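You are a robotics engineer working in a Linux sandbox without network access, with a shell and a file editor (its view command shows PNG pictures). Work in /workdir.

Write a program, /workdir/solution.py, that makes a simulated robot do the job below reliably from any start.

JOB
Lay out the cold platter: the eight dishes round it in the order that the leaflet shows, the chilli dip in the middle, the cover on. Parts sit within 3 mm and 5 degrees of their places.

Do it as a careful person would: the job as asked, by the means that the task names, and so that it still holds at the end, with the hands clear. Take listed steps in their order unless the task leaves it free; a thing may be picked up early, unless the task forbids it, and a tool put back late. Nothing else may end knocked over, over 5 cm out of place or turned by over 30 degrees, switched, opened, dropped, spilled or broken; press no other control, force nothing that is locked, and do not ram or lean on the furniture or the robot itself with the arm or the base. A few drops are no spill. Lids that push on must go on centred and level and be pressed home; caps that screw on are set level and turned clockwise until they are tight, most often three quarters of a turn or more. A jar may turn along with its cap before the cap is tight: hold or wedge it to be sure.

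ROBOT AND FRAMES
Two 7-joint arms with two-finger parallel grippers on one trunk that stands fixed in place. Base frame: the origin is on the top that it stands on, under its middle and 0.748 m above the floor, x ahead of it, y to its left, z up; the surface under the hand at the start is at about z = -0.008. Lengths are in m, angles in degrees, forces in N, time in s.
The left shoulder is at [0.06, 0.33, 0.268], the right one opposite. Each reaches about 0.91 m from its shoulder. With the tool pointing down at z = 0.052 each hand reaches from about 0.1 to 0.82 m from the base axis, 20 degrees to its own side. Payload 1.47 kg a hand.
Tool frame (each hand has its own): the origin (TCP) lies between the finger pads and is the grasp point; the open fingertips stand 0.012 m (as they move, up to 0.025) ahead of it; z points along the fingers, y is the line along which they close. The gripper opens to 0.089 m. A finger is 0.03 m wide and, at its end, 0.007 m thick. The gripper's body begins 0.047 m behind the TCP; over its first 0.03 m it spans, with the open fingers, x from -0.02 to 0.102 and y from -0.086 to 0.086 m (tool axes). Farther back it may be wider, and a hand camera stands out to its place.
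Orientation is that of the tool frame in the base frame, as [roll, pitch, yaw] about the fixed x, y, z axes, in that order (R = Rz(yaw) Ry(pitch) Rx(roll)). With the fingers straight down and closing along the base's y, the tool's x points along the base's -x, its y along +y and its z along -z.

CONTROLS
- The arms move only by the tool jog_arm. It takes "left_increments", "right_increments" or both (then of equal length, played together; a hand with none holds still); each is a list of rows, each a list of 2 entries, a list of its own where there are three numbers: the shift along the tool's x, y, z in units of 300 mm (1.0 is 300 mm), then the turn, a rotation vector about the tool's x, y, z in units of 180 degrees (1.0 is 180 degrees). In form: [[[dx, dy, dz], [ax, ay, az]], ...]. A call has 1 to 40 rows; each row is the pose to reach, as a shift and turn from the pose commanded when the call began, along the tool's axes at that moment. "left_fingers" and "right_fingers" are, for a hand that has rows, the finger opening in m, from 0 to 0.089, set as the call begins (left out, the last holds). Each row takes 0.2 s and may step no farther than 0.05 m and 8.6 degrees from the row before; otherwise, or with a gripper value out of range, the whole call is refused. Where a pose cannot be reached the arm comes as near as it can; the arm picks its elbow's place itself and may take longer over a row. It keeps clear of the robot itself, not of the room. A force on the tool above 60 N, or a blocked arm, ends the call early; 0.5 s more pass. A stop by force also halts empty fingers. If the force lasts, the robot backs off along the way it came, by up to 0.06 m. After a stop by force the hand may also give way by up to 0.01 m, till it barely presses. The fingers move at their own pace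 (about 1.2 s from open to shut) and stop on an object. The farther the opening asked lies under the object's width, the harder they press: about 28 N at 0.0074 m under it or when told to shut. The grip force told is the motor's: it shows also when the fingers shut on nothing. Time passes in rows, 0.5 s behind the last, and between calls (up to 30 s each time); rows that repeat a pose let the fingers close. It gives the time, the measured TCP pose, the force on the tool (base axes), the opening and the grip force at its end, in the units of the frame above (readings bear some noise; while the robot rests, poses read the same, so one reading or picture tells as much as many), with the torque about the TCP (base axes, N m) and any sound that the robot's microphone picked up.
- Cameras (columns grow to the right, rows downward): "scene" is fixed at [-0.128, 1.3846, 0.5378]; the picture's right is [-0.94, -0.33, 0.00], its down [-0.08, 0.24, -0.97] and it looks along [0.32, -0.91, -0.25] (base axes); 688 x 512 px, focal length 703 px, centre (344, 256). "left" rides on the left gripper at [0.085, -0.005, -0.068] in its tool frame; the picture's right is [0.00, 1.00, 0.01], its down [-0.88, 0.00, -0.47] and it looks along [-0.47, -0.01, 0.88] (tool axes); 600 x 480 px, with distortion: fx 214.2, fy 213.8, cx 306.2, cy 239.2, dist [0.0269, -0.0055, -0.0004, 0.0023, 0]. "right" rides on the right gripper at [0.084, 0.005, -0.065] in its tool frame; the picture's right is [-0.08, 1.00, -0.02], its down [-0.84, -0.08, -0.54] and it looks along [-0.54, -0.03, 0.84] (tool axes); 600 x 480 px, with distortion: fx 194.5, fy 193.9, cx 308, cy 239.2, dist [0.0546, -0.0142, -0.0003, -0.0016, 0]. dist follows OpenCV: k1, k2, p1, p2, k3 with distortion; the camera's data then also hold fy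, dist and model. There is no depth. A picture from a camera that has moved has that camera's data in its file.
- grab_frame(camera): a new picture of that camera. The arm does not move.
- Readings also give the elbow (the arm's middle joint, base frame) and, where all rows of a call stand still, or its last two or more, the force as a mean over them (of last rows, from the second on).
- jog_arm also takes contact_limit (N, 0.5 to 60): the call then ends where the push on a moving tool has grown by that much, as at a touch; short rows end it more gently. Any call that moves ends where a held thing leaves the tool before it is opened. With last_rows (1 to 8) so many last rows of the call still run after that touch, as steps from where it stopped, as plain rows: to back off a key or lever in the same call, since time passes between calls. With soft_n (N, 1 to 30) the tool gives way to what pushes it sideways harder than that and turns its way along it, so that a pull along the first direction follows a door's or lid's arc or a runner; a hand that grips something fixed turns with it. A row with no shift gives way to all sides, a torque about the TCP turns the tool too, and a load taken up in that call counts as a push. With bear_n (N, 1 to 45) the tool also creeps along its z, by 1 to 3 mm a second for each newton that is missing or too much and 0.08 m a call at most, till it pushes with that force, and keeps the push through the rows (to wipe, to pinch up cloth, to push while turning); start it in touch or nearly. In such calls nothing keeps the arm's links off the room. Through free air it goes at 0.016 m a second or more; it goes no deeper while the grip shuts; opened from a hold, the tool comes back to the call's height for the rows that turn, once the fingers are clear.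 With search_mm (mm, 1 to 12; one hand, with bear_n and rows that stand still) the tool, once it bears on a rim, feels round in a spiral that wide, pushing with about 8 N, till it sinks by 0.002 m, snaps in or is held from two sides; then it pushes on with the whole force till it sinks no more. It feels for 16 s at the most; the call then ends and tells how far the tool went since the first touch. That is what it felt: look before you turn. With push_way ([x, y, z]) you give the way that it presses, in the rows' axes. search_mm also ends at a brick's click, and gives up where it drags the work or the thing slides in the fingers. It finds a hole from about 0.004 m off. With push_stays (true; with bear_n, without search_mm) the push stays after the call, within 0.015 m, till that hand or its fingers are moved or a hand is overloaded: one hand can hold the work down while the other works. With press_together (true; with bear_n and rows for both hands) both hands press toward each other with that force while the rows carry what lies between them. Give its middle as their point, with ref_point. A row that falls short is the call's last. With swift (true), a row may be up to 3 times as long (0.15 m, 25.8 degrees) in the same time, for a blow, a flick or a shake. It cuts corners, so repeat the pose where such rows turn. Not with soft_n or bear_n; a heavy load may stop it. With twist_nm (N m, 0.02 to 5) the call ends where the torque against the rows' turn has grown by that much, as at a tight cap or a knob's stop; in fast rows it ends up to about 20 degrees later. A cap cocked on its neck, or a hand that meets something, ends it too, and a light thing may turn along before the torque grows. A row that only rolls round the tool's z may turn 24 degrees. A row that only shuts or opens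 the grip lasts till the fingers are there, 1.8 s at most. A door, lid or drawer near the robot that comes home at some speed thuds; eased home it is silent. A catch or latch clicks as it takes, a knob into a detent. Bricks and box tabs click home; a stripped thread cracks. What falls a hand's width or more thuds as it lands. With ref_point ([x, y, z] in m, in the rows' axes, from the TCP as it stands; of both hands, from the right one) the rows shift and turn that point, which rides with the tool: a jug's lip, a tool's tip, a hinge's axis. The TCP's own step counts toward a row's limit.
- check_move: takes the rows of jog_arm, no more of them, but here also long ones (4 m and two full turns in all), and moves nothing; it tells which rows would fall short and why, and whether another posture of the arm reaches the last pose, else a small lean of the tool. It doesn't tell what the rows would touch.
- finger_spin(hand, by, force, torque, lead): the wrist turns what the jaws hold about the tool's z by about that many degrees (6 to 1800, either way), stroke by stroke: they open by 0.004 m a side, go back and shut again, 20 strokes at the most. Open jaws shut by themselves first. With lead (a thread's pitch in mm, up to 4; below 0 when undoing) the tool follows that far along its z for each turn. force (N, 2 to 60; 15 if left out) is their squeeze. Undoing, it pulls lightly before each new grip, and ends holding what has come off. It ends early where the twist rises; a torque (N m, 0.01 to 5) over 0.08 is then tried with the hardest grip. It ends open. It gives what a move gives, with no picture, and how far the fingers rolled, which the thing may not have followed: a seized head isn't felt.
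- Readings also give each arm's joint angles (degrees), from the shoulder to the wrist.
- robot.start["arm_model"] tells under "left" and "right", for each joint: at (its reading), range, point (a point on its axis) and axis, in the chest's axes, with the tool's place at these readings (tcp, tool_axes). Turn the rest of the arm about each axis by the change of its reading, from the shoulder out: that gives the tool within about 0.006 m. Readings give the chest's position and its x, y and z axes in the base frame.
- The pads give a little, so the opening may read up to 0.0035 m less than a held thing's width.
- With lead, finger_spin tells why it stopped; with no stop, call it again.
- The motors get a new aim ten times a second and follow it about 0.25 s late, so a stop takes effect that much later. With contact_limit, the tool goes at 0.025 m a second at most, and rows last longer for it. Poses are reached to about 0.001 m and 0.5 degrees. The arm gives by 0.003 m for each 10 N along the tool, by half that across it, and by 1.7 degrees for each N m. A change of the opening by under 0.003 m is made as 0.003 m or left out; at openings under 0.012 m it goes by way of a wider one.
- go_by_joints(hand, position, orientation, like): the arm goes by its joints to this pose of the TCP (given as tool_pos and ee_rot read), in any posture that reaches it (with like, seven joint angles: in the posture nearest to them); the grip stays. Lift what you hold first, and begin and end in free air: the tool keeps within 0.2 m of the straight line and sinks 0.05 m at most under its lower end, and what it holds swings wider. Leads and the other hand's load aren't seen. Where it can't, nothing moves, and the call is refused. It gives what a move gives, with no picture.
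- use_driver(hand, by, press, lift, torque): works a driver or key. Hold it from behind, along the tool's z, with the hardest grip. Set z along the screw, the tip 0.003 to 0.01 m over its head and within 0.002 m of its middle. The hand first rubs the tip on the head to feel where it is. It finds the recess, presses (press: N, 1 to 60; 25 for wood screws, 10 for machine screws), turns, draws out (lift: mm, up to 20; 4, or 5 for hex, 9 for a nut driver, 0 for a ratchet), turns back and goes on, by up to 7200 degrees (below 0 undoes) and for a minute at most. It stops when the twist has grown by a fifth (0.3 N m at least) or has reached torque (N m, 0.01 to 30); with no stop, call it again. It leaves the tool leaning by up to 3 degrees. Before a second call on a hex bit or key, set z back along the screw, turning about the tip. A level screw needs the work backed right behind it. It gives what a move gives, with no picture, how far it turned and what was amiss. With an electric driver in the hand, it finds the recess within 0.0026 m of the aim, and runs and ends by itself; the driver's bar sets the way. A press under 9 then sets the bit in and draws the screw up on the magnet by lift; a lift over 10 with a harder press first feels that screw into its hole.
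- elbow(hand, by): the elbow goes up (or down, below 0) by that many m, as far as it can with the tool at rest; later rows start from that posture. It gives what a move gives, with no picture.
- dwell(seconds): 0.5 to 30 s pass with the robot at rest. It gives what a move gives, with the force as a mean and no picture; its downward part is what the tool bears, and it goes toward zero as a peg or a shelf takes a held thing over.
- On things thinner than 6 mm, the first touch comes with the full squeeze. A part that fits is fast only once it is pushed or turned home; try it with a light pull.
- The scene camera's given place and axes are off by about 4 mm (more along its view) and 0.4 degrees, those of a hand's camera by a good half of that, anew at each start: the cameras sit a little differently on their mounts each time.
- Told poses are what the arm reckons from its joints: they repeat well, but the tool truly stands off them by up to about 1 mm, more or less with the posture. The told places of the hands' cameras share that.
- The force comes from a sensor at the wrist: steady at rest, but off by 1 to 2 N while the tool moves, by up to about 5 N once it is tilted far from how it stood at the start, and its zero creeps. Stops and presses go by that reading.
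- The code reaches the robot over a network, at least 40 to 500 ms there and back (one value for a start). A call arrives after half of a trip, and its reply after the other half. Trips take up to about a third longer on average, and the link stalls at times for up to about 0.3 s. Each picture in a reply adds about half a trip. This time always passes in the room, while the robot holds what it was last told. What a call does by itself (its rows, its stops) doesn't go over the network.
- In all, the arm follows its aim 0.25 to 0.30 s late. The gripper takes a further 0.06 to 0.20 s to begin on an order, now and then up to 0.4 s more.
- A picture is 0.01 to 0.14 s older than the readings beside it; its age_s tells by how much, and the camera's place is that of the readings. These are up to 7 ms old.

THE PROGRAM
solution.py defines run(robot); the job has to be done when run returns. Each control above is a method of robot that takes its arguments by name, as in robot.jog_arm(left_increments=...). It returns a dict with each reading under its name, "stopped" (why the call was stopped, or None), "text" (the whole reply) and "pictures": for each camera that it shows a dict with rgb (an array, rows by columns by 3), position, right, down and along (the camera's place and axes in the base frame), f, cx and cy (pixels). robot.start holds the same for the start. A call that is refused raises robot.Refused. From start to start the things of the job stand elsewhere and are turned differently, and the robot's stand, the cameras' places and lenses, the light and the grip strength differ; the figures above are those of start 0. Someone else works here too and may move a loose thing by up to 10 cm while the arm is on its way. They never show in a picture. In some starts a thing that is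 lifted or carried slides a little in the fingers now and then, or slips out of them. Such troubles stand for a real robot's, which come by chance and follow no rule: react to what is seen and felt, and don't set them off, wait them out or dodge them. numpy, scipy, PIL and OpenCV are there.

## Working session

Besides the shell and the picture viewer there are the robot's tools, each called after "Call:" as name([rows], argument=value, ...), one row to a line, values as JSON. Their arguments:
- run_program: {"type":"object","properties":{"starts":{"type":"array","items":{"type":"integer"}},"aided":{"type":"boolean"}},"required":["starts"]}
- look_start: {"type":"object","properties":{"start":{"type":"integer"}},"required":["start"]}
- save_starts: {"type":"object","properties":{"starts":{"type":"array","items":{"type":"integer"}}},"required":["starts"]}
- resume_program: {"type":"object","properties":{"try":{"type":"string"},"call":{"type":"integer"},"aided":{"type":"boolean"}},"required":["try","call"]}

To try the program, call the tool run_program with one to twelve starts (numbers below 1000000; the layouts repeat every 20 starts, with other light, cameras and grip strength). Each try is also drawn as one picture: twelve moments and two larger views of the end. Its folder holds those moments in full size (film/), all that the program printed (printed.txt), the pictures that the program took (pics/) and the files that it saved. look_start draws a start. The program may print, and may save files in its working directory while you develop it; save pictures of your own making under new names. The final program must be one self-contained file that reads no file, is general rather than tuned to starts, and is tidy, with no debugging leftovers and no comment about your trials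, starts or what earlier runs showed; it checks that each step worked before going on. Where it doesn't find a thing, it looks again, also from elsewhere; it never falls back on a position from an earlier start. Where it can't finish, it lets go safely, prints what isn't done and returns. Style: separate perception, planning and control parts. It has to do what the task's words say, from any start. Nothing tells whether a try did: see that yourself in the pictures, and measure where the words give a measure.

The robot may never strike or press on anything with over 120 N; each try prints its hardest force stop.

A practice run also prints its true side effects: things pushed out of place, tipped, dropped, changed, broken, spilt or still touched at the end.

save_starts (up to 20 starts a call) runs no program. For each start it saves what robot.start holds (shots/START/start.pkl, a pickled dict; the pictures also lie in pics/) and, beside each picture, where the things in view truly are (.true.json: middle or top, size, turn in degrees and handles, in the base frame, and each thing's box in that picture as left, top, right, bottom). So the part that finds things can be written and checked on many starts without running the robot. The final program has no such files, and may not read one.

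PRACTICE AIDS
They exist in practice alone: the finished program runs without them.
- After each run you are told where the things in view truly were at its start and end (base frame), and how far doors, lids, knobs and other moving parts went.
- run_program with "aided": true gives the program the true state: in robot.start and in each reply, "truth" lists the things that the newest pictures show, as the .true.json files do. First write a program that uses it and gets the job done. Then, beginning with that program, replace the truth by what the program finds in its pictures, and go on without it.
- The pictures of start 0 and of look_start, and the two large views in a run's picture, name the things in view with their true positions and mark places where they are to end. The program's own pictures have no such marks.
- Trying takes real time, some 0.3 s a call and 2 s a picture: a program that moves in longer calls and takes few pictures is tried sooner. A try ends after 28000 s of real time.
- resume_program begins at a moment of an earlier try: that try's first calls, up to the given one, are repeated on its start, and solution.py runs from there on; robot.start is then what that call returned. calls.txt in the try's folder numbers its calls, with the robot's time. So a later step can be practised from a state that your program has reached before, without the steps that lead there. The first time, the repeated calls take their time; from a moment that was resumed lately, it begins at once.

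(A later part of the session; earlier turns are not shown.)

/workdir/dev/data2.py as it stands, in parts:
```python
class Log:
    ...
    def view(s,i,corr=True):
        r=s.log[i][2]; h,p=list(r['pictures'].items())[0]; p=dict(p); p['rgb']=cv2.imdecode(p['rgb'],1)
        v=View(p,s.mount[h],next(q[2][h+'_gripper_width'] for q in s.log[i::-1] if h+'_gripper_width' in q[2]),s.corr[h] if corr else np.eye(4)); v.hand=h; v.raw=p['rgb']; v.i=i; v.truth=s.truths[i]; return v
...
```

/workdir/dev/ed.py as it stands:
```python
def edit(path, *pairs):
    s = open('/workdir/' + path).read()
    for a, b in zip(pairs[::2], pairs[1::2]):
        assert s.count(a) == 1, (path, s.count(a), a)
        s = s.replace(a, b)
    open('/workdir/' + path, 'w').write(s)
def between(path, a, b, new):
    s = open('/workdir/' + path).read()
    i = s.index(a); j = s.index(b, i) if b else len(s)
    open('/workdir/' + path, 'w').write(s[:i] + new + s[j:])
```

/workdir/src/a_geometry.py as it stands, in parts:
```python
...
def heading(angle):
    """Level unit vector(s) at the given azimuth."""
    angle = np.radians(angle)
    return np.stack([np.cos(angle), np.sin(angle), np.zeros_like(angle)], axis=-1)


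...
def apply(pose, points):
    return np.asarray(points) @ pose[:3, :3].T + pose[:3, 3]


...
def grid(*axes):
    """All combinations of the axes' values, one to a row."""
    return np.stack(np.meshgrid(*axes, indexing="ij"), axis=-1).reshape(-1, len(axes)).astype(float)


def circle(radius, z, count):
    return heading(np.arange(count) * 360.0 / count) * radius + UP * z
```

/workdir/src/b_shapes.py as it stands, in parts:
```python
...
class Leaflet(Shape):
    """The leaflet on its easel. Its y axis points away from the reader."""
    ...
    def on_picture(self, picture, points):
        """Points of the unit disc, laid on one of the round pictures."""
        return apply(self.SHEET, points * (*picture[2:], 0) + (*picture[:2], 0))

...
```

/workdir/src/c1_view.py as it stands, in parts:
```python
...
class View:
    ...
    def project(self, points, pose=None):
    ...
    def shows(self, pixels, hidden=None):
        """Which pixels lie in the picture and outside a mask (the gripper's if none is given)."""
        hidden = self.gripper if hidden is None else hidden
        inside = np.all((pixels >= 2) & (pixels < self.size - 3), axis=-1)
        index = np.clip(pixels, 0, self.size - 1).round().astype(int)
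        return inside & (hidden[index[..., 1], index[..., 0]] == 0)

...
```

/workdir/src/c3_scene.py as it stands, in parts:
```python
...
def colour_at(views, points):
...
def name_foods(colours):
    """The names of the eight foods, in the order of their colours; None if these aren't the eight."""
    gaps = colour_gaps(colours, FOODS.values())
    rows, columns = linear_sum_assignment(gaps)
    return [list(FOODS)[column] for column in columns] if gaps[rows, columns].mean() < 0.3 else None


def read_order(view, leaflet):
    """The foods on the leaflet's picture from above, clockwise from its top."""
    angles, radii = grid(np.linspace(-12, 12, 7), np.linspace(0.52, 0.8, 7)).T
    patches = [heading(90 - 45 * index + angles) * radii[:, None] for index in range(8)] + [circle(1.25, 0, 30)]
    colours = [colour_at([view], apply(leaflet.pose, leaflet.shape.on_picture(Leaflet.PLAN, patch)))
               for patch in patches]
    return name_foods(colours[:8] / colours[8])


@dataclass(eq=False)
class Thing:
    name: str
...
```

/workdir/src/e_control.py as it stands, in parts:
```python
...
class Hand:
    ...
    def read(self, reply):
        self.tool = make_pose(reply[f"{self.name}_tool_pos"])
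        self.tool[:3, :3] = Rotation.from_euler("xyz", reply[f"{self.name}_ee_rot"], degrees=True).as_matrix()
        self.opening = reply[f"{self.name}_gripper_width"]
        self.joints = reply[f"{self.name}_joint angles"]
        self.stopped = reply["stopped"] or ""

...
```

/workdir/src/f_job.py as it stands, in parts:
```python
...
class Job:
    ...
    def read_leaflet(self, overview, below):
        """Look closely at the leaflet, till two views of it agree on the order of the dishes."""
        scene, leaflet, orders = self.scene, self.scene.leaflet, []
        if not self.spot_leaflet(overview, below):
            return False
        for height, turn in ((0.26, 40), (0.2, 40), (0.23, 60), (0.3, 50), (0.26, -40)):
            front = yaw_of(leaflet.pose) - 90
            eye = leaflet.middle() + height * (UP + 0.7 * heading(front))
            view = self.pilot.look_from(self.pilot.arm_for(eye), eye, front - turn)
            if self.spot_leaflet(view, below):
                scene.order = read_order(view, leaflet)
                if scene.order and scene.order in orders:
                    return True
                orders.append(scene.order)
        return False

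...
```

```bash
cd /workdir && cat > /tmp/e4.py <<'EOF'
exec(open('/workdir/dev/ed.py').read())
edit('src/f_job.py','eye, front - turn)','eye, front + turn)')
between('src/c3_scene.py','def read_order','@dataclass(eq=False)\nclass Thing','''def read_order(view, leaflet):
    """The foods on the leaflet's picture from above, clockwise from its top; None if the view doesn't show them."""
    angles, radii = grid(np.linspace(-12, 12, 7), np.linspace(0.52, 0.8, 7)).T
    patches = [heading(90 - 45 * index + angles) * radii[:, None] for index in range(8)] + [circle(1.25, 0, 30)]
    *foods, paper = [apply(leaflet.pose, leaflet.shape.on_picture(Leaflet.PLAN, patch)) for patch in patches]
    if not view.shows(view.project(np.vstack(foods))).all():
        return None
    return name_foods([colour_at([view], points) / colour_at([view], paper) for points in foods])


''')
EOF
python3 /tmp/e4.py && dev/build.sh dev/wrap.py
cat > dev/tr.sh <<'EOF'
#!/bin/bash
# tr.sh start from to [width]
d=$(ls -d /workdir/runs/*_start$1 | tail -1)
grep -vE "find_bare|swing|line_up|\] seat " $d/trace.txt | awk -F'#' -v A=${2:-0} -v B=${3:-9999} '{split($2,a,"]"); if (a[1]+0>=A && a[1]+0<=B) print}' | sed -E 's/^\[ *[0-9.]+ //; s/ +/ /g' | cut -c1-${4:-200}
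EOF
chmod +x dev/tr.sh
```

```text
1786 solution.py
```

Call:
run_program(starts=[102,104,106,108,109,110,111,112], aided=true)

```text
start 102: the program ran to its end; ended at 71 s after 31 calls; force stops 0; side effects: none; picture: runs/010_start102/film.png
truly, at the start (base frame, m): lacquer platter middle [0.344, -0.104, 0.007], turned 152.0 degrees; roast pork dish middle [0.441, 0.34, 0.015], turned -108.0 degrees; cucumber dish middle [0.447, 0.122, 0.015], turned -136.0 degrees; tofu dish middle [0.297, 0.226, 0.015], turned 127.0 degrees; carrot dish middle [0.353, 0.344, 0.015], turned -119.0 degrees; black fungus dish middle [0.27, 0.3, 0.015], turned 82.0 degrees; pickled radish dish middle [0.294, 0.121, 0.015], turned 51.0 degrees; peanut dish middle [0.365, 0.114, 0.015], turned -19.0 degrees; red cabbage dish middle [0.443, 0.228, 0.015], turned -25.0 degrees; chilli dip pot middle [0.37, 0.237, 0.018], turned -96.0 degrees; platter cover middle [0.392, -0.476, 0.032], turned -30.0 degrees; brown tray middle [0.361, 0.227, 0.004], turned -90.0 degrees
truly, at the end (base frame, m): lacquer platter middle [0.344, -0.104, 0.007], turned 152.0 degrees; roast pork dish middle [0.441, 0.34, 0.015], turned -108.0 degrees; cucumber dish middle [0.447, 0.122, 0.015], turned -136.0 degrees; tofu dish middle [0.297, 0.226, 0.015], turned 127.0 degrees; carrot dish middle [0.353, 0.344, 0.015], turned -119.0 degrees; black fungus dish middle [0.27, 0.3, 0.015], turned 82.0 degrees; pickled radish dish middle [0.294, 0.121, 0.015], turned 51.0 degrees; peanut dish middle [0.365, 0.114, 0.015], turned -19.0 degrees; red cabbage dish middle [0.443, 0.228, 0.015], turned -25.0 degrees; chilli dip pot middle [0.37, 0.237, 0.018], turned -96.0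 degrees; platter cover middle [0.392, -0.476, 0.032], turned -30.0 degrees; cold platter leaflet middle [0.654, -0.396, 0.13], turned -89.0 degrees
y(find(view, self.scene.on_table(view.tool[:3, 3])) for view in views()):
           ~~~^^^^^^^^^^^^^^^^^^^^^^^^^^^^^^^^^^^^^^^^^^^^^^^^^^^^^^^^^^^^^^^^^^^^^^^
  File "solution.py", line 1389, in <genexpr>
    if not any(find(view, self.scene.on_table(view.tool[:3, 3])) for view in views()):
                                                                             ~~~~~^^
  File "solution.py", line 1385, in views
    self.overviews.append((self.pilot.hands[arm.arm], self.pilot.look_from(
                                            ^^^^^^^
AttributeError: 'Arm' object has no attribute 'arm'

FAIL [389.7 136.    7.9] clock 70 calls 31 cpu 11

start 104: the program ran to its end; ended at 55 s after 30 calls; force stops 0; side effects: none; picture: runs/010_start104/film.png
truly, at the start (base frame, m): lacquer platter middle [0.371, -0.09, 0.009], turned -99.0 degrees; roast pork dish middle [0.476, 0.144, 0.017], turned 113.0 degrees; cucumber dish middle [0.348, 0.359, 0.017], turned 67.0 degrees; tofu dish middle [0.504, 0.33, 0.017], turned -152.0 degrees; carrot dish middle [0.321, 0.266, 0.017], turned 68.0 degrees; black fungus dish middle [0.312, 0.166, 0.017], turned 74.0 degrees; pickled radish dish middle [0.393, 0.145, 0.017], turned -78.0 degrees; peanut dish middle [0.426, 0.344, 0.017], turned -65.0 degrees; red cabbage dish middle [0.494, 0.239, 0.017], turned -21.0 degrees; chilli dip pot middle [0.417, 0.235, 0.021], turned 155.0 degrees; platter cover middle [0.27, -0.428, 0.036], turned -127.0 degrees; brown tray middle [0.411, 0.249, 0.004], turned -100.0 degrees; cold platter leaflet middle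 [0.581, -0.357, 0.131], turned -103.0 degrees
truly, at the end (base frame, m): lacquer platter middle [0.371, -0.09, 0.009], turned -99.0 degrees; roast pork dish middle [0.476, 0.144, 0.017], turned 113.0 degrees; cucumber dish middle [0.348, 0.359, 0.017], turned 67.0 degrees; tofu dish middle [0.504, 0.33, 0.017], turned -152.0 degrees; carrot dish middle [0.321, 0.266, 0.017], turned 68.0 degrees; black fungus dish middle [0.312, 0.166, 0.017], turned 74.0 degrees; pickled radish dish middle [0.393, 0.145, 0.017], turned -78.0 degrees; peanut dish middle [0.426, 0.344, 0.017], turned -65.0 degrees; red cabbage dish middle [0.494, 0.239, 0.017], turned -21.0 degrees; chilli dip pot middle [0.417, 0.235, 0.021], turned 155.0 degrees; platter cover middle [0.27, -0.428, 0.036], turned -127.0 degrees; cold platter leaflet middle [0.581, -0.357, 0.131], turned -103.0 degrees
y(find(view, self.scene.on_table(view.tool[:3, 3])) for view in views()):
           ~~~^^^^^^^^^^^^^^^^^^^^^^^^^^^^^^^^^^^^^^^^^^^^^^^^^^^^^^^^^^^^^^^^^^^^^^^
  File "solution.py", line 1389, in <genexpr>
    if not any(find(view, self.scene.on_table(view.tool[:3, 3])) for view in views()):
                                                                             ~~~~~^^
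  File "solution.py", line 1385, in views
    self.overviews.append((self.pilot.hands[arm.arm], self.pilot.look_from(
                                            ^^^^^^^
AttributeError: 'Arm' object has no attribute 'arm'

FAIL [377.  143.    8.7] clock 55 calls 30 cpu 10

start 106: the program ran to its end; ended at 55 s after 30 calls; force stops 0; side effects: none; picture: runs/010_start106/film.png
truly, at the start (base frame, m): lacquer platter middle [0.379, -0.168, 0.01], turned 1.0 degrees; roast pork dish middle [0.385, 0.253, 0.019], turned -4.0 degrees; cucumber dish middle [0.204, 0.289, 0.019], turned 118.0 degrees; tofu dish middle [0.293, 0.306, 0.019], turned -165.0 degrees; carrot dish middle [0.228, 0.206, 0.019], turned 17.0 degrees; black fungus dish middle [0.242, 0.118, 0.019], turned -91.0 degrees; pickled radish dish middle [0.383, 0.333, 0.019], turned 22.0 degrees; peanut dish middle [0.406, 0.146, 0.019], turned -124.0 degrees; red cabbage dish middle [0.328, 0.125, 0.019], turned -45.0 degrees; chilli dip pot middle [0.311, 0.221, 0.022], turned 179.0 degrees; platter cover middle [0.421, -0.511, 0.038], turned -45.0 degrees; cold platter leaflet middle [0.631, -0.171, 0.132], turned -78.0 degrees; brown tray middle [0.311, 0.221, 0.005], turned -79.0 degrees
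truly, at the end (base frame, m): lacquer platter middle [0.379, -0.168, 0.01], turned 1.0 degrees; roast pork dish middle [0.385, 0.253, 0.019], turned -4.0 degrees; cucumber dish middle [0.204, 0.289, 0.019], turned 118.0 degrees; tofu dish middle [0.293, 0.306, 0.019], turned -165.0 degrees; carrot dish middle [0.228, 0.206, 0.019], turned 17.0 degrees; black fungus dish middle [0.242, 0.118, 0.019], turned -91.0 degrees; pickled radish dish middle [0.383, 0.333, 0.019], turned 22.0 degrees; peanut dish middle [0.406, 0.146, 0.019], turned -124.0 degrees; red cabbage dish middle [0.328, 0.125, 0.019], turned -45.0 degrees; chilli dip pot middle [0.311, 0.221, 0.022], turned 179.0 degrees; platter cover middle [0.421, -0.511, 0.038], turned -45.0 degrees; cold platter leaflet middle [0.631, -0.171, 0.132], turned -78.0 degrees
y(find(view, self.scene.on_table(view.tool[:3, 3])) for view in views()):
           ~~~^^^^^^^^^^^^^^^^^^^^^^^^^^^^^^^^^^^^^^^^^^^^^^^^^^^^^^^^^^^^^^^^^^^^^^^
  File "solution.py", line 1389, in <genexpr>
    if not any(find(view, self.scene.on_table(view.tool[:3, 3])) for view in views()):
                                                                             ~~~~~^^
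  File "solution.py", line 1385, in views
    self.overviews.append((self.pilot.hands[arm.arm], self.pilot.look_from(
                                            ^^^^^^^
AttributeError: 'Arm' object has no attribute 'arm'

FAIL [424. 166.   9.] clock 55 calls 30 cpu 11

start 108: the program ran to its end; ended at 75 s after 38 calls; force stops 0; side effects: none; picture: runs/010_start108/film.png
truly, at the start (base frame, m): lacquer platter middle [0.362, -0.182, 0.0], turned 68.0 degrees; roast pork dish middle [0.221, 0.037, 0.008], turned -48.0 degrees; cucumber dish middle [0.367, 0.245, 0.008], turned -16.0 degrees; tofu dish middle [0.401, 0.061, 0.008], turned 168.0 degrees; carrot dish middle [0.302, 0.046, 0.008], turned 97.0 degrees; black fungus dish middle [0.208, 0.217, 0.008], turned -143.0 degrees; pickled radish dish middle [0.295, 0.235, 0.008], turned -80.0 degrees; peanut dish middle [0.229, 0.127, 0.008], turned -156.0 degrees; red cabbage dish middle [0.38, 0.162, 0.008], turned -166.0 degrees; chilli dip pot middle [0.314, 0.116, 0.011], turned 0.0 degrees; platter cover middle [0.393, -0.515, 0.025], turned 107.0 degrees; brown tray middle [0.301, 0.131, -0.004], turned -84.0 degrees; cold platter leaflet middle [0.67, -0.349, 0.123], turned -77.0 degrees
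truly, at the end (base frame, m): lacquer platter middle [0.29, -0.186, 0.0], turned 69.0 degrees; roast pork dish middle [0.221, 0.037, 0.008], turned -48.0 degrees; cucumber dish middle [0.367, 0.245, 0.008], turned -16.0 degrees; tofu dish middle [0.401, 0.061, 0.008], turned 168.0 degrees; carrot dish middle [0.302, 0.046, 0.008], turned 97.0 degrees; black fungus dish middle [0.208, 0.217, 0.008], turned -143.0 degrees; pickled radish dish middle [0.295, 0.235, 0.008], turned -80.0 degrees; peanut dish middle [0.229, 0.127, 0.008], turned -156.0 degrees; red cabbage dish middle [0.38, 0.162, 0.008], turned -166.0 degrees; chilli dip pot middle [0.314, 0.116, 0.011], turned 0.0 degrees; platter cover middle [0.393, -0.515, 0.025], turned 107.0 degrees; cold platter leaflet middle [0.67, -0.349, 0.123], turned -77.0 degrees
y(find(view, self.scene.on_table(view.tool[:3, 3])) for view in views()):
           ~~~^^^^^^^^^^^^^^^^^^^^^^^^^^^^^^^^^^^^^^^^^^^^^^^^^^^^^^^^^^^^^^^^^^^^^^^
  File "solution.py", line 1389, in <genexpr>
    if not any(find(view, self.scene.on_table(view.tool[:3, 3])) for view in views()):
                                                                             ~~~~~^^
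  File "solution.py", line 1385, in views
    self.overviews.append((self.pilot.hands[arm.arm], self.pilot.look_from(
                                            ^^^^^^^
AttributeError: 'Arm' object has no attribute 'arm'

FAIL [370.6 180.    8. ] clock 74 calls 38 cpu 11

start 109: the program ran to its end; ended at 63 s after 31 calls; force stops 0; side effects: none; picture: runs/010_start109/film.png
truly, at the start (base frame, m): lacquer platter middle [0.331, -0.172, 0.003], turned 18.0 degrees; roast pork dish middle [0.275, 0.068, 0.011], turned -92.0 degrees; cucumber dish middle [0.353, 0.23, 0.011], turned -167.0 degrees; tofu dish middle [0.357, 0.04, 0.011], turned 49.0 degrees; carrot dish middle [0.425, 0.061, 0.011], turned -114.0 degrees; black fungus dish middle [0.274, 0.162, 0.011], turned -118.0 degrees; pickled radish dish middle [0.277, 0.248, 0.011], turned 163.0 degrees; peanut dish middle [0.439, 0.149, 0.011], turned -57.0 degrees; red cabbage dish middle [0.44, 0.25, 0.011], turned 112.0 degrees; chilli dip pot middle [0.352, 0.142, 0.015], turned 167.0 degrees; platter cover middle [0.232, -0.448, 0.03], turned 77.0 degrees; cold platter leaflet middle [0.564, -0.424, 0.125], turned -97.0 degrees; brown tray middle [0.358, 0.15, -0.001], turned -91.0 degrees; jug middle [0.832, -0.358, 0.166], turned -139.0 degrees
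truly, at the end (base frame, m): lacquer platter middle [0.331, -0.172, 0.003], turned 18.0 degrees; roast pork dish middle [0.275, 0.068, 0.011], turned -92.0 degrees; cucumber dish middle [0.353, 0.23, 0.011], turned -167.0 degrees; tofu dish middle [0.357, 0.04, 0.011], turned 49.0 degrees; carrot dish middle [0.425, 0.061, 0.011], turned -114.0 degrees; black fungus dish middle [0.274, 0.162, 0.011], turned -118.0 degrees; pickled radish dish middle [0.277, 0.248, 0.011], turned 163.0 degrees; peanut dish middle [0.439, 0.149, 0.011], turned -57.0 degrees; red cabbage dish middle [0.44, 0.25, 0.011], turned 112.0 degrees; chilli dip pot middle [0.352, 0.142, 0.015], turned 167.0 degrees; platter cover middle [0.232, -0.448, 0.03], turned 77.0 degrees; cold platter leaflet middle [0.564, -0.424, 0.125], turned -97.0 degrees; jug middle [0.832, -0.358, 0.166], turned -139.0 degrees
y(find(view, self.scene.on_table(view.tool[:3, 3])) for view in views()):
           ~~~^^^^^^^^^^^^^^^^^^^^^^^^^^^^^^^^^^^^^^^^^^^^^^^^^^^^^^^^^^^^^^^^^^^^^^^
  File "solution.py", line 1389, in <genexpr>
    if not any(find(view, self.scene.on_table(view.tool[:3, 3])) for view in views()):
                                                                             ~~~~~^^
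  File "solution.py", line 1385, in views
    self.overviews.append((self.pilot.hands[arm.arm], self.pilot.look_from(
                                            ^^^^^^^
AttributeError: 'Arm' object has no attribute 'arm'

FAIL [363.5 175.    8.7] clock 63 calls 31 cpu 11

start 110: the program ran to its end; ended at 63 s after 31 calls; force stops 0; side effects: none; picture: runs/010_start110/film.png
truly, at the start (base frame, m): lacquer platter middle [0.31, -0.1, 0.006], turned 2.0 degrees; roast pork dish middle [0.277, 0.354, 0.015], turned 57.0 degrees; cucumber dish middle [0.361, 0.339, 0.015], turned -24.0 degrees; tofu dish middle [0.243, 0.269, 0.015], turned -159.0 degrees; carrot dish middle [0.232, 0.179, 0.015], turned 56.0 degrees; black fungus dish middle [0.299, 0.152, 0.015], turned -108.0 degrees; pickled radish dish middle [0.433, 0.314, 0.015], turned -153.0 degrees; peanut dish middle [0.409, 0.234, 0.015], turned 90.0 degrees; red cabbage dish middle [0.374, 0.153, 0.015], turned 80.0 degrees; chilli dip pot middle [0.329, 0.262, 0.018], turned 76.0 degrees; platter cover middle [0.298, -0.424, 0.032], turned -114.0 degrees; brown tray middle [0.325, 0.247, 0.003], turned -105.0 degrees; cold platter leaflet middle [0.57, -0.413, 0.129], turned -88.0 degrees
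truly, at the end (base frame, m): lacquer platter middle [0.31, -0.1, 0.006], turned 2.0 degrees; roast pork dish middle [0.277, 0.354, 0.015], turned 57.0 degrees; cucumber dish middle [0.361, 0.339, 0.015], turned -24.0 degrees; tofu dish middle [0.243, 0.269, 0.015], turned -159.0 degrees; carrot dish middle [0.232, 0.179, 0.015], turned 56.0 degrees; black fungus dish middle [0.299, 0.152, 0.015], turned -108.0 degrees; pickled radish dish middle [0.433, 0.314, 0.015], turned -153.0 degrees; peanut dish middle [0.409, 0.234, 0.015], turned 90.0 degrees; red cabbage dish middle [0.374, 0.153, 0.015], turned 80.0 degrees; chilli dip pot middle [0.329, 0.262, 0.018], turned 76.0 degrees; platter cover middle [0.298, -0.424, 0.032], turned -114.0 degrees; cold platter leaflet middle [0.57, -0.413, 0.129], turned -88.0 degrees
y(find(view, self.scene.on_table(view.tool[:3, 3])) for view in views()):
           ~~~^^^^^^^^^^^^^^^^^^^^^^^^^^^^^^^^^^^^^^^^^^^^^^^^^^^^^^^^^^^^^^^^^^^^^^^
  File "solution.py", line 1389, in <genexpr>
    if not any(find(view, self.scene.on_table(view.tool[:3, 3])) for view in views()):
                                                                             ~~~~~^^
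  File "solution.py", line 1385, in views
    self.overviews.append((self.pilot.hands[arm.arm], self.pilot.look_from(
                                            ^^^^^^^
AttributeError: 'Arm' object has no attribute 'arm'

FAIL [385.6 161.    8.1] clock 63 calls 31 cpu 11

start 111: the program ran to its end; ended at 60 s after 30 calls; force stops 0; side effects: none; picture: runs/010_start111/film.png
truly, at the start (base frame, m): lacquer platter middle [0.327, 0.004, 0.003], turned -87.0 degrees; roast pork dish middle [0.243, 0.206, 0.012], turned -71.0 degrees; cucumber dish middle [0.41, 0.198, 0.012], turned 66.0 degrees; tofu dish middle [0.385, 0.395, 0.012], turned -177.0 degrees; carrot dish middle [0.323, 0.202, 0.012], turned 82.0 degrees; black fungus dish middle [0.235, 0.293, 0.012], turned -48.0 degrees; pickled radish dish middle [0.223, 0.4, 0.012], turned 154.0 degrees; peanut dish middle [0.411, 0.303, 0.012], turned -49.0 degrees; red cabbage dish middle [0.299, 0.393, 0.012], turned -113.0 degrees; chilli dip pot middle [0.336, 0.304, 0.015], turned 63.0 degrees; platter cover middle [0.332, -0.304, 0.031], turned -47.0 degrees; cold platter leaflet middle [0.613, -0.105, 0.125], turned -81.0 degrees; brown tray middle [0.322, 0.304, -0.001], turned -83.0 degrees
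truly, at the end (base frame, m): lacquer platter middle [0.327, 0.004, 0.003], turned -87.0 degrees; roast pork dish middle [0.243, 0.206, 0.012], turned -71.0 degrees; cucumber dish middle [0.41, 0.198, 0.012], turned 66.0 degrees; tofu dish middle [0.385, 0.395, 0.012], turned -177.0 degrees; carrot dish middle [0.323, 0.202, 0.012], turned 82.0 degrees; black fungus dish middle [0.235, 0.293, 0.012], turned -48.0 degrees; pickled radish dish middle [0.223, 0.4, 0.012], turned 154.0 degrees; peanut dish middle [0.411, 0.303, 0.012], turned -49.0 degrees; red cabbage dish middle [0.299, 0.393, 0.012], turned -113.0 degrees; chilli dip pot middle [0.336, 0.304, 0.015], turned 63.0 degrees; platter cover middle [0.332, -0.304, 0.031], turned -47.0 degrees; cold platter leaflet middle [0.613, -0.105, 0.125], turned -81.0 degrees
y(find(view, self.scene.on_table(view.tool[:3, 3])) for view in views()):
           ~~~^^^^^^^^^^^^^^^^^^^^^^^^^^^^^^^^^^^^^^^^^^^^^^^^^^^^^^^^^^^^^^^^^^^^^^^
  File "solution.py", line 1389, in <genexpr>
    if not any(find(view, self.scene.on_table(view.tool[:3, 3])) for view in views()):
                                                                             ~~~~~^^
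  File "solution.py", line 1385, in views
    self.overviews.append((self.pilot.hands[arm.arm], self.pilot.look_from(
                                            ^^^^^^^
AttributeError: 'Arm' object has no attribute 'arm'

FAIL [334.7 180.    8.9] clock 60 calls 30 cpu 11

start 112: the program ran to its end; ended at 793 s after 419 calls; force stops 0; side effects: none; picture: runs/010_start112/film.png
truly, at the start (base frame, m): lacquer platter middle [0.305, -0.284, 0.005], turned -71.0 degrees; roast pork dish middle [0.455, 0.125, 0.013], turned -118.0 degrees; cucumber dish middle [0.266, -0.065, 0.013], turned -130.0 degrees; tofu dish middle [0.376, 0.112, 0.013], turned -60.0 degrees; carrot dish middle [0.275, 0.056, 0.013], turned -34.0 degrees; black fungus dish middle [0.442, -0.003, 0.013], turned 169.0 degrees; pickled radish dish middle [0.444, -0.082, 0.013], turned -134.0 degrees; peanut dish middle [0.351, -0.055, 0.013], turned -30.0 degrees; red cabbage dish middle [0.303, 0.135, 0.013], turned 14.0 degrees; chilli dip pot middle [0.373, 0.024, 0.017], turned 55.0 degrees; platter cover middle [0.209, -0.622, 0.032], turned -147.0 degrees; brown tray middle [0.364, 0.025, 0.001], turned -97.0 degrees; cold platter leaflet middle [0.552, -0.521, 0.127], turned -98.0 degrees
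truly, at the end (base frame, m): lacquer platter middle [0.304, -0.373, 0.005], turned -70.0 degrees; roast pork dish middle [0.335, -0.305, 0.018], turned -24.0 degrees; cucumber dish middle [0.374, -0.346, 0.018], turned -70.0 degrees; tofu dish middle [0.372, -0.403, 0.018], turned -115.0 degrees; carrot dish middle [0.33, -0.442, 0.018], turned -159.0 degrees; black fungus dish middle [0.274, -0.441, 0.018], turned 155.0 degrees; pickled radish dish middle [0.235, -0.399, 0.018], turned 110.0 degrees; peanut dish middle [0.351, -0.055, 0.013], turned -30.0 degrees; red cabbage dish middle [0.303, 0.135, 0.013], turned 14.0 degrees; chilli dip pot middle [0.278, 0.006, 0.017], turned 100.0 degrees; platter cover middle [0.209, -0.622, 0.032], turned -147.0 degrees
FAIL [439.3   6.    8.6] clock 793 calls 419 cpu 62 peanut: no hand can get at it|peanut: no hand can get at it|peanut: no hand can get at it|peanut: no hand can get at it|peanut: no hand can get at it|peanut: no hand can get at it|peanut: no hand can get at it|peanut: no hand can get at it|peanut: no hand can get at it|peanut: no hand can get at it|peanut: no hand can get at it|Stopped: the peanut won't go into its place. Not in place: peanut, red cabbage, chilli dip
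```

```bash
cd /workdir && ls && wc -l src/*.py && cat dev/build.sh && cat src/a_geometry.py src/b_shapes.py
```

```text
dev
pics
runs
shots
solution.py
src
start0
  100 src/a_geometry.py
  205 src/b_shapes.py
  244 src/c1_view.py
  161 src/c2_find.py
  212 src/c3_scene.py
  268 src/d_planning.py
  160 src/e_control.py
  333 src/f_job.py
 1683 total
#!/bin/bash
# build.sh [extra dev files...]
cd /workdir; cat src/*.py "$@" > solution.py; python3 -c "import solution" && wc -l solution.py
"""Lay out the cold platter: eight dishes as on the leaflet, the dip, the cover.

The file has five parts: geometry, shapes, perception, planning and control,
followed by the job itself. A pose is a 4 x 4 matrix in the base frame; lengths
are in metres and angles in degrees.
"""
import contextlib
import copy
import itertools
from dataclasses import dataclass, replace

import cv2
import numpy as np
from scipy.optimize import least_squares, linear_sum_assignment
from scipy.spatial import ConvexHull
from scipy.spatial.transform import Rotation

# =============================================================================
# Geometry
# =============================================================================

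UP = np.array([0.0, 0.0, 1.0])


def wrap(angle):
    return (angle + 180.0) % 360.0 - 180.0


def unit(vectors):
    return vectors / np.maximum(np.linalg.norm(vectors, axis=-1, keepdims=True), 1e-12)


def heading(angle):
    """Level unit vector(s) at the given azimuth."""
    angle = np.radians(angle)
    return np.stack([np.cos(angle), np.sin(angle), np.zeros_like(angle)], axis=-1)


def azimuth(vector):
    return float(np.degrees(np.arctan2(vector[1], vector[0])))


def make_pose(position=(0, 0, 0), turn=(0, 0, 0)):
    """Pose from a position and a rotation vector."""
    pose = np.eye(4)
    pose[:3, :3] = cv2.Rodrigues(np.radians(np.array(turn, float)))[0]
    pose[:3, 3] = position
    return pose


def level_pose(position, yaw):
    return make_pose(position, (0, 0, yaw))


def inverse(pose):
    return np.linalg.inv(pose)


def apply(pose, points):
    return np.asarray(points) @ pose[:3, :3].T + pose[:3, 3]


def shifted(pose, shift):
    return make_pose(shift) @ pose


def at_height(pose, z):
    return shifted(pose, UP * (z - pose[2, 3]))


def turned_about(pose, point, turn):
    return make_pose(point, turn) @ make_pose(-np.asarray(point)) @ pose


def turn_of(pose):
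    return Rotation.from_matrix(pose[:3, :3]).as_rotvec(degrees=True)


def yaw_of(pose):
    """Turn about the vertical of a pose whose z axis points roughly up."""
    return azimuth((pose[0, 0] + pose[1, 1], pose[1, 0] - pose[0, 1]))


def tilt_of(pose):
    return float(np.degrees(np.arccos(np.clip(pose[2, 2], -1.0, 1.0))))


def level_distance(a, b):
    return float(np.linalg.norm(a[:2, 3] - b[:2, 3]))


def grid(*axes):
    """All combinations of the axes' values, one to a row."""
    return np.stack(np.meshgrid(*axes, indexing="ij"), axis=-1).reshape(-1, len(axes)).astype(float)


def circle(radius, z, count):
    return heading(np.arange(count) * 360.0 / count) * radius + UP * z



# =============================================================================
# Shapes
#
# Each shape's origin lies under its middle, on the surface that it stands on.
# The pieces of the platter set share one scale, which is measured at the start.
# =============================================================================


@dataclass
class Line:
    """Points on a stripe, or (with no width) on the border of a patch, that is high in a colour channel."""
    points: np.ndarray
    across: np.ndarray
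    along: np.ndarray
    channel: str
    width: float = 0.0
    contrast: float = 0.08
    walled: bool = False    # it is the top of a wall of its own colour
    behind: tuple = ()      # convex bodies of the same shape that may hide it

    def part(self, chosen):
        return replace(self, points=self.points[chosen], across=self.across[chosen], along=self.along[chosen])

    def moved(self, pose):
        turn = pose[:3, :3].T
        return replace(self, points=apply(pose, self.points), across=self.across @ turn, along=self.along @ turn)


def level_line(points, across, channel, **looks):
    return Line(points, across, np.cross(UP, across), channel, **looks)


def ring_line(radius, z, count, channel, **looks):
    return level_line(circle(radius, z, count), circle(1, 0, count), channel, **looks)


def contour_arcs(rings, eye):
    """For each ring of a round body, the arc that forms the body's contour as seen from the eye."""
    spans = [np.sum((ring.points - eye) * ring.across, axis=1) / (eye[2] - ring.points[:, 2]) for ring in rings]
    return [ring.part(np.argmax(spans, axis=0) == index) for index, ring in enumerate(rings)]


@dataclass(eq=False)
class Hold:
    """A place for the fingertips on a shape; they close along the y axis of its frame."""
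    frame: np.ndarray
    width: float
    seats: bool     # the piece can be put into its seat when held here


class Shape:
    """An upright prism, as far as collisions go."""
    yaws = np.zeros(1)      # the turns that look different
    base = None             # the border of a white wall's lower end
    held = False

    def __init__(self, outline, height):
        self.outline, self.height = outline, height
        self.body = np.vstack([outline, outline + UP * height])
        self.radius = float(np.linalg.norm(outline, axis=1).max())
        self.top, self.middle = UP * height, UP * height / 2
        self.surface = np.vstack([outline + UP * z for z in np.arange(0, height, 0.006)] +
                                 [outline * share + self.top for share in np.arange(1, 0, -0.006 / self.radius)])
        self.round = len(self.yaws) == 1

    def lines(self, eye):
        """The lines that an eye, given in the shape's frame, can see."""
        lines = [self.rim] if unit(eye - self.top)[2] > 0.2 else []
        if self.held:
            lines.append(self.base.part(np.sum(unit(eye - self.base.points) * self.base.across, axis=1) > 0.2))
        return lines

    def scan_lines(self, eye):
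        """Fewer lines, and only such as stay in place when the eye moves."""
        return [line.part(slice(None, None, 2)) for line in self.lines(eye)]


class Dish(Shape):
    """A fan-shaped white dish. Its y axis points from the flat end to the arc."""
    yaws = np.arange(0, 360, 6.0)

    def __init__(self, scale):
        arc = heading(90 + np.linspace(-18, 18, 17))
        side = np.array([0.0263, 0, 0]) + np.outer(np.linspace(-0.026, 0.018, 13), heading(67.5))
        rim = np.vstack([side, 0.1001 * arc - (0, 0.0722, 0), side[::-1] * (-1, 1, 1),
                         grid(np.linspace(-0.011, 0.011, 7), [-0.028], [0])]) * scale
        out = np.vstack([[heading(-22.5)] * 13, arc, [heading(202.5)] * 13, [heading(-90.0)] * 7])
        super().__init__(rim + 0.0014 * out, 0.0296 * scale)
        self.rim = level_line(rim + self.top, out, "white", width=0.0028 * scale, walled=True)
        self.food = np.vstack([rim * share for share in np.linspace(0.15, 0.7, 6)]) + 0.87 * self.top
        self.base = level_line(rim, out, "white")
        # A seated dish stands only a little above the platter's wall, which limits how deep it can be gripped.
        tips = self.top - UP * (0.018 * scale - 0.004)
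        self.holds = [Hold(level_pose(tips, yaw), 0.0585 * scale, True) for yaw in (0, 180)]
        self.holds += [Hold(level_pose(tips + (0, 0.016, 0), yaw), 0.072 * scale, False) for yaw in (90, 270)]


class Pot(Shape):
    """The round pot of chilli dip, with a blue rim."""

    def __init__(self, scale):
        super().__init__(circle(0.0288 * scale, 0, 48), 0.036 * scale)
        self.rim = ring_line(0.0274 * scale, self.height, 48, "blue", width=0.003, contrast=0.06)
        self.base = ring_line(0.0253 * scale, 0, 48, "white")
        self.holds = [Hold(level_pose(UP * 0.02 * scale, yaw), 0.0575 * scale, True) for yaw in range(0, 360, 15)]


class Cover(Shape):
    """The clear cover, with a thin gold ring at its foot and a black knob."""

    def __init__(self, scale):
        super().__init__(circle(0.11 * scale, 0, 120), 0.049 * scale)
        self.foot = ring_line(0.1097 * scale, 0.002 * scale, 72, "dark", width=0.0015, contrast=0.04)
        self.shoulder = ring_line(0.108 * scale, 0.042 * scale, 72, "dark", contrast=0.04)
        self.knob = [ring_line(r * scale, z * scale, 32, "dark") for r, z in ((0.0124, 0.0705), (0.0116, 0.0497))]
        self.surface = np.vstack([self.surface, circle(0.013 * scale, 0.0735 * scale, 12)])
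        self.holds = [Hold(level_pose(UP * 0.054 * scale, yaw), 0.026 * scale, True) for yaw in range(0, 360, 15)]

    def lines(self, eye):
        shoulder, foot = contour_arcs([self.shoulder, self.foot], eye)
        return [shoulder, self.foot if self.held else foot] + contour_arcs(self.knob, eye)

    def scan_lines(self, eye):
        return contour_arcs([self.shoulder, self.foot], eye) + [self.knob[0]]


class Platter(Shape):
    """The dark platter, with gold ribs between its eight pockets, and the pieces seated in it."""
    yaws = np.arange(-22.5, 22.5, 2.5)

    def __init__(self, scale):
        super().__init__(circle(0.1125 * scale, 0, 120), 0.02 * scale)
        self.scale = scale
        self.hub_height, self.hub_span = 0.0157 * scale, 0.0585 * scale
        self.surface = np.vstack([circle(r * scale, self.hub_height, 120) for r in np.arange(0.03, 0.115, 0.005)] +
                                 [circle(0.105 * scale, self.height, 120)])
        angles, radii = grid(np.arange(22.5, 360, 45), np.linspace(0.05, 0.094, 8)).T
        ribs = (heading(angles) * radii[:, None] + UP * 0.0144) * scale
        self.ribs = level_line(ribs, heading(angles + 90), "gold", width=0.003 * scale, contrast=0.05)
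        self.rings = [ring_line(r * scale, z * scale, 90, "dark") for r, z in ((0.1056, 0.018), (0.1118, 0.008))]
        self.centre_seat = make_pose(UP * 0.0084 * scale)
        self.load = []      # (shape, seat) of each piece that is in

    def pocket(self, index):
        """Seat of a dish; the pockets count clockwise."""
        return self.centre_seat @ level_pose((0, 0, 0), -45.0 * index) @ make_pose((0, 0.0722 * self.scale, 0))

    def lines(self, eye):
        bodies = tuple(apply(seat, shape.body) for shape, seat in self.load)
        arcs = [arc.part(np.sum((arc.points - eye) * arc.across, axis=1) > -0.01)
                for arc in contour_arcs(self.rings, eye)]
        own = [replace(line, behind=bodies) for line in [self.ribs] + arcs]
        return own + [shape.rim.part(slice(None, None, 2)).moved(seat) for shape, seat in self.load]

    def scan_lines(self, eye):
        return super().scan_lines(UP)


class Leaflet(Shape):
    """The leaflet on its easel. Its y axis points away from the reader."""
    yaws = np.arange(0, 360, 4.0)
    SHEET = make_pose((0, -0.0965, 0), (63, 0, 0))
    PLAN = (0.101, 0.049, 0.034, 0.0365)    # the picture "from above": middle and half axes on the sheet
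    PICTURES = (PLAN, (-0.1, 0.052, 0.039, 0.039), (-0.15, 0.133, 0.03, 0.029), (-0.05, 0.134, 0.046, 0.036),
                (0.05, 0.133, 0.028, 0.029), (-0.15, 0.218, 0.03, 0.028), (-0.05, 0.218, 0.03, 0.028),
                (0.046, 0.218, 0.03, 0.028), (0.141, 0.218, 0.031, 0.028))

    def __init__(self):
        super().__init__(grid((-0.21, 0.21), (-0.0965, 0.0965), [0]), 0.265)
        self.body = np.vstack([self.outline, apply(self.SHEET, grid((-0.21, 0.21), [0.297], [0]))])
        self.faces = ConvexHull(self.body).equations
        self.top = self.middle = self.on_picture(self.PLAN, np.zeros(3))
        self.marks = [self.border(picture) for picture in self.PICTURES]
        for points, across in ((grid(np.linspace(-0.19, 0.19, 16), (0.008, 0.1), [0]), (0, 1, 0)),
                               (grid((-0.2, 0.001, 0.202), np.linspace(0.02, 0.09, 6), [0]), (1, 0, 0))):
            rule = level_line(points, np.tile(across, (len(points), 1)), "dark", width=0.001, contrast=0.02)
            self.marks.append(rule.moved(self.SHEET))

    def on_picture(self, picture, points):
        """Points of the unit disc, laid on one of the round pictures."""
        return apply(self.SHEET, points * (*picture[2:], 0) + (*picture[:2], 0))

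    def border(self, picture):
        ring = ring_line(1, 0, 48 if picture == self.PLAN else 12, "dark")
        return replace(ring.moved(self.SHEET), points=self.on_picture(picture, ring.points))

    def lines(self, eye):
        return self.marks


def tip_reach(opening):
    """How far the fingertips stand ahead of the TCP; their linkage swings on an arc."""
    return np.sqrt(0.055 ** 2 - (opening / 2 - 0.009) ** 2) - 0.03


def gripper_parts(opening):
    """Convex parts of the gripper in the tool frame: fingertip, finger and knuckle of each side, and the palm."""
    tip, y = tip_reach(opening), opening / 2
    side = [grid((-0.016, 0.016), (y, y + 0.007), (tip, tip - 0.012)),
            grid((-0.016, 0.016), (y, y + 0.013), (tip - 0.011, tip - 0.06)),
            np.vstack([grid((-0.017, 0.017), span, [z]) for span, z in
                       (((y, y + 0.017), tip - 0.04), ((y, y + 0.035), tip - 0.065), ((0.02, 0.07), -0.075))])]
    return side + [part * (1, -1, 1) for part in side] + [grid((-0.035, 0.035), (-0.06, 0.06), (-0.052, -0.07))]
```

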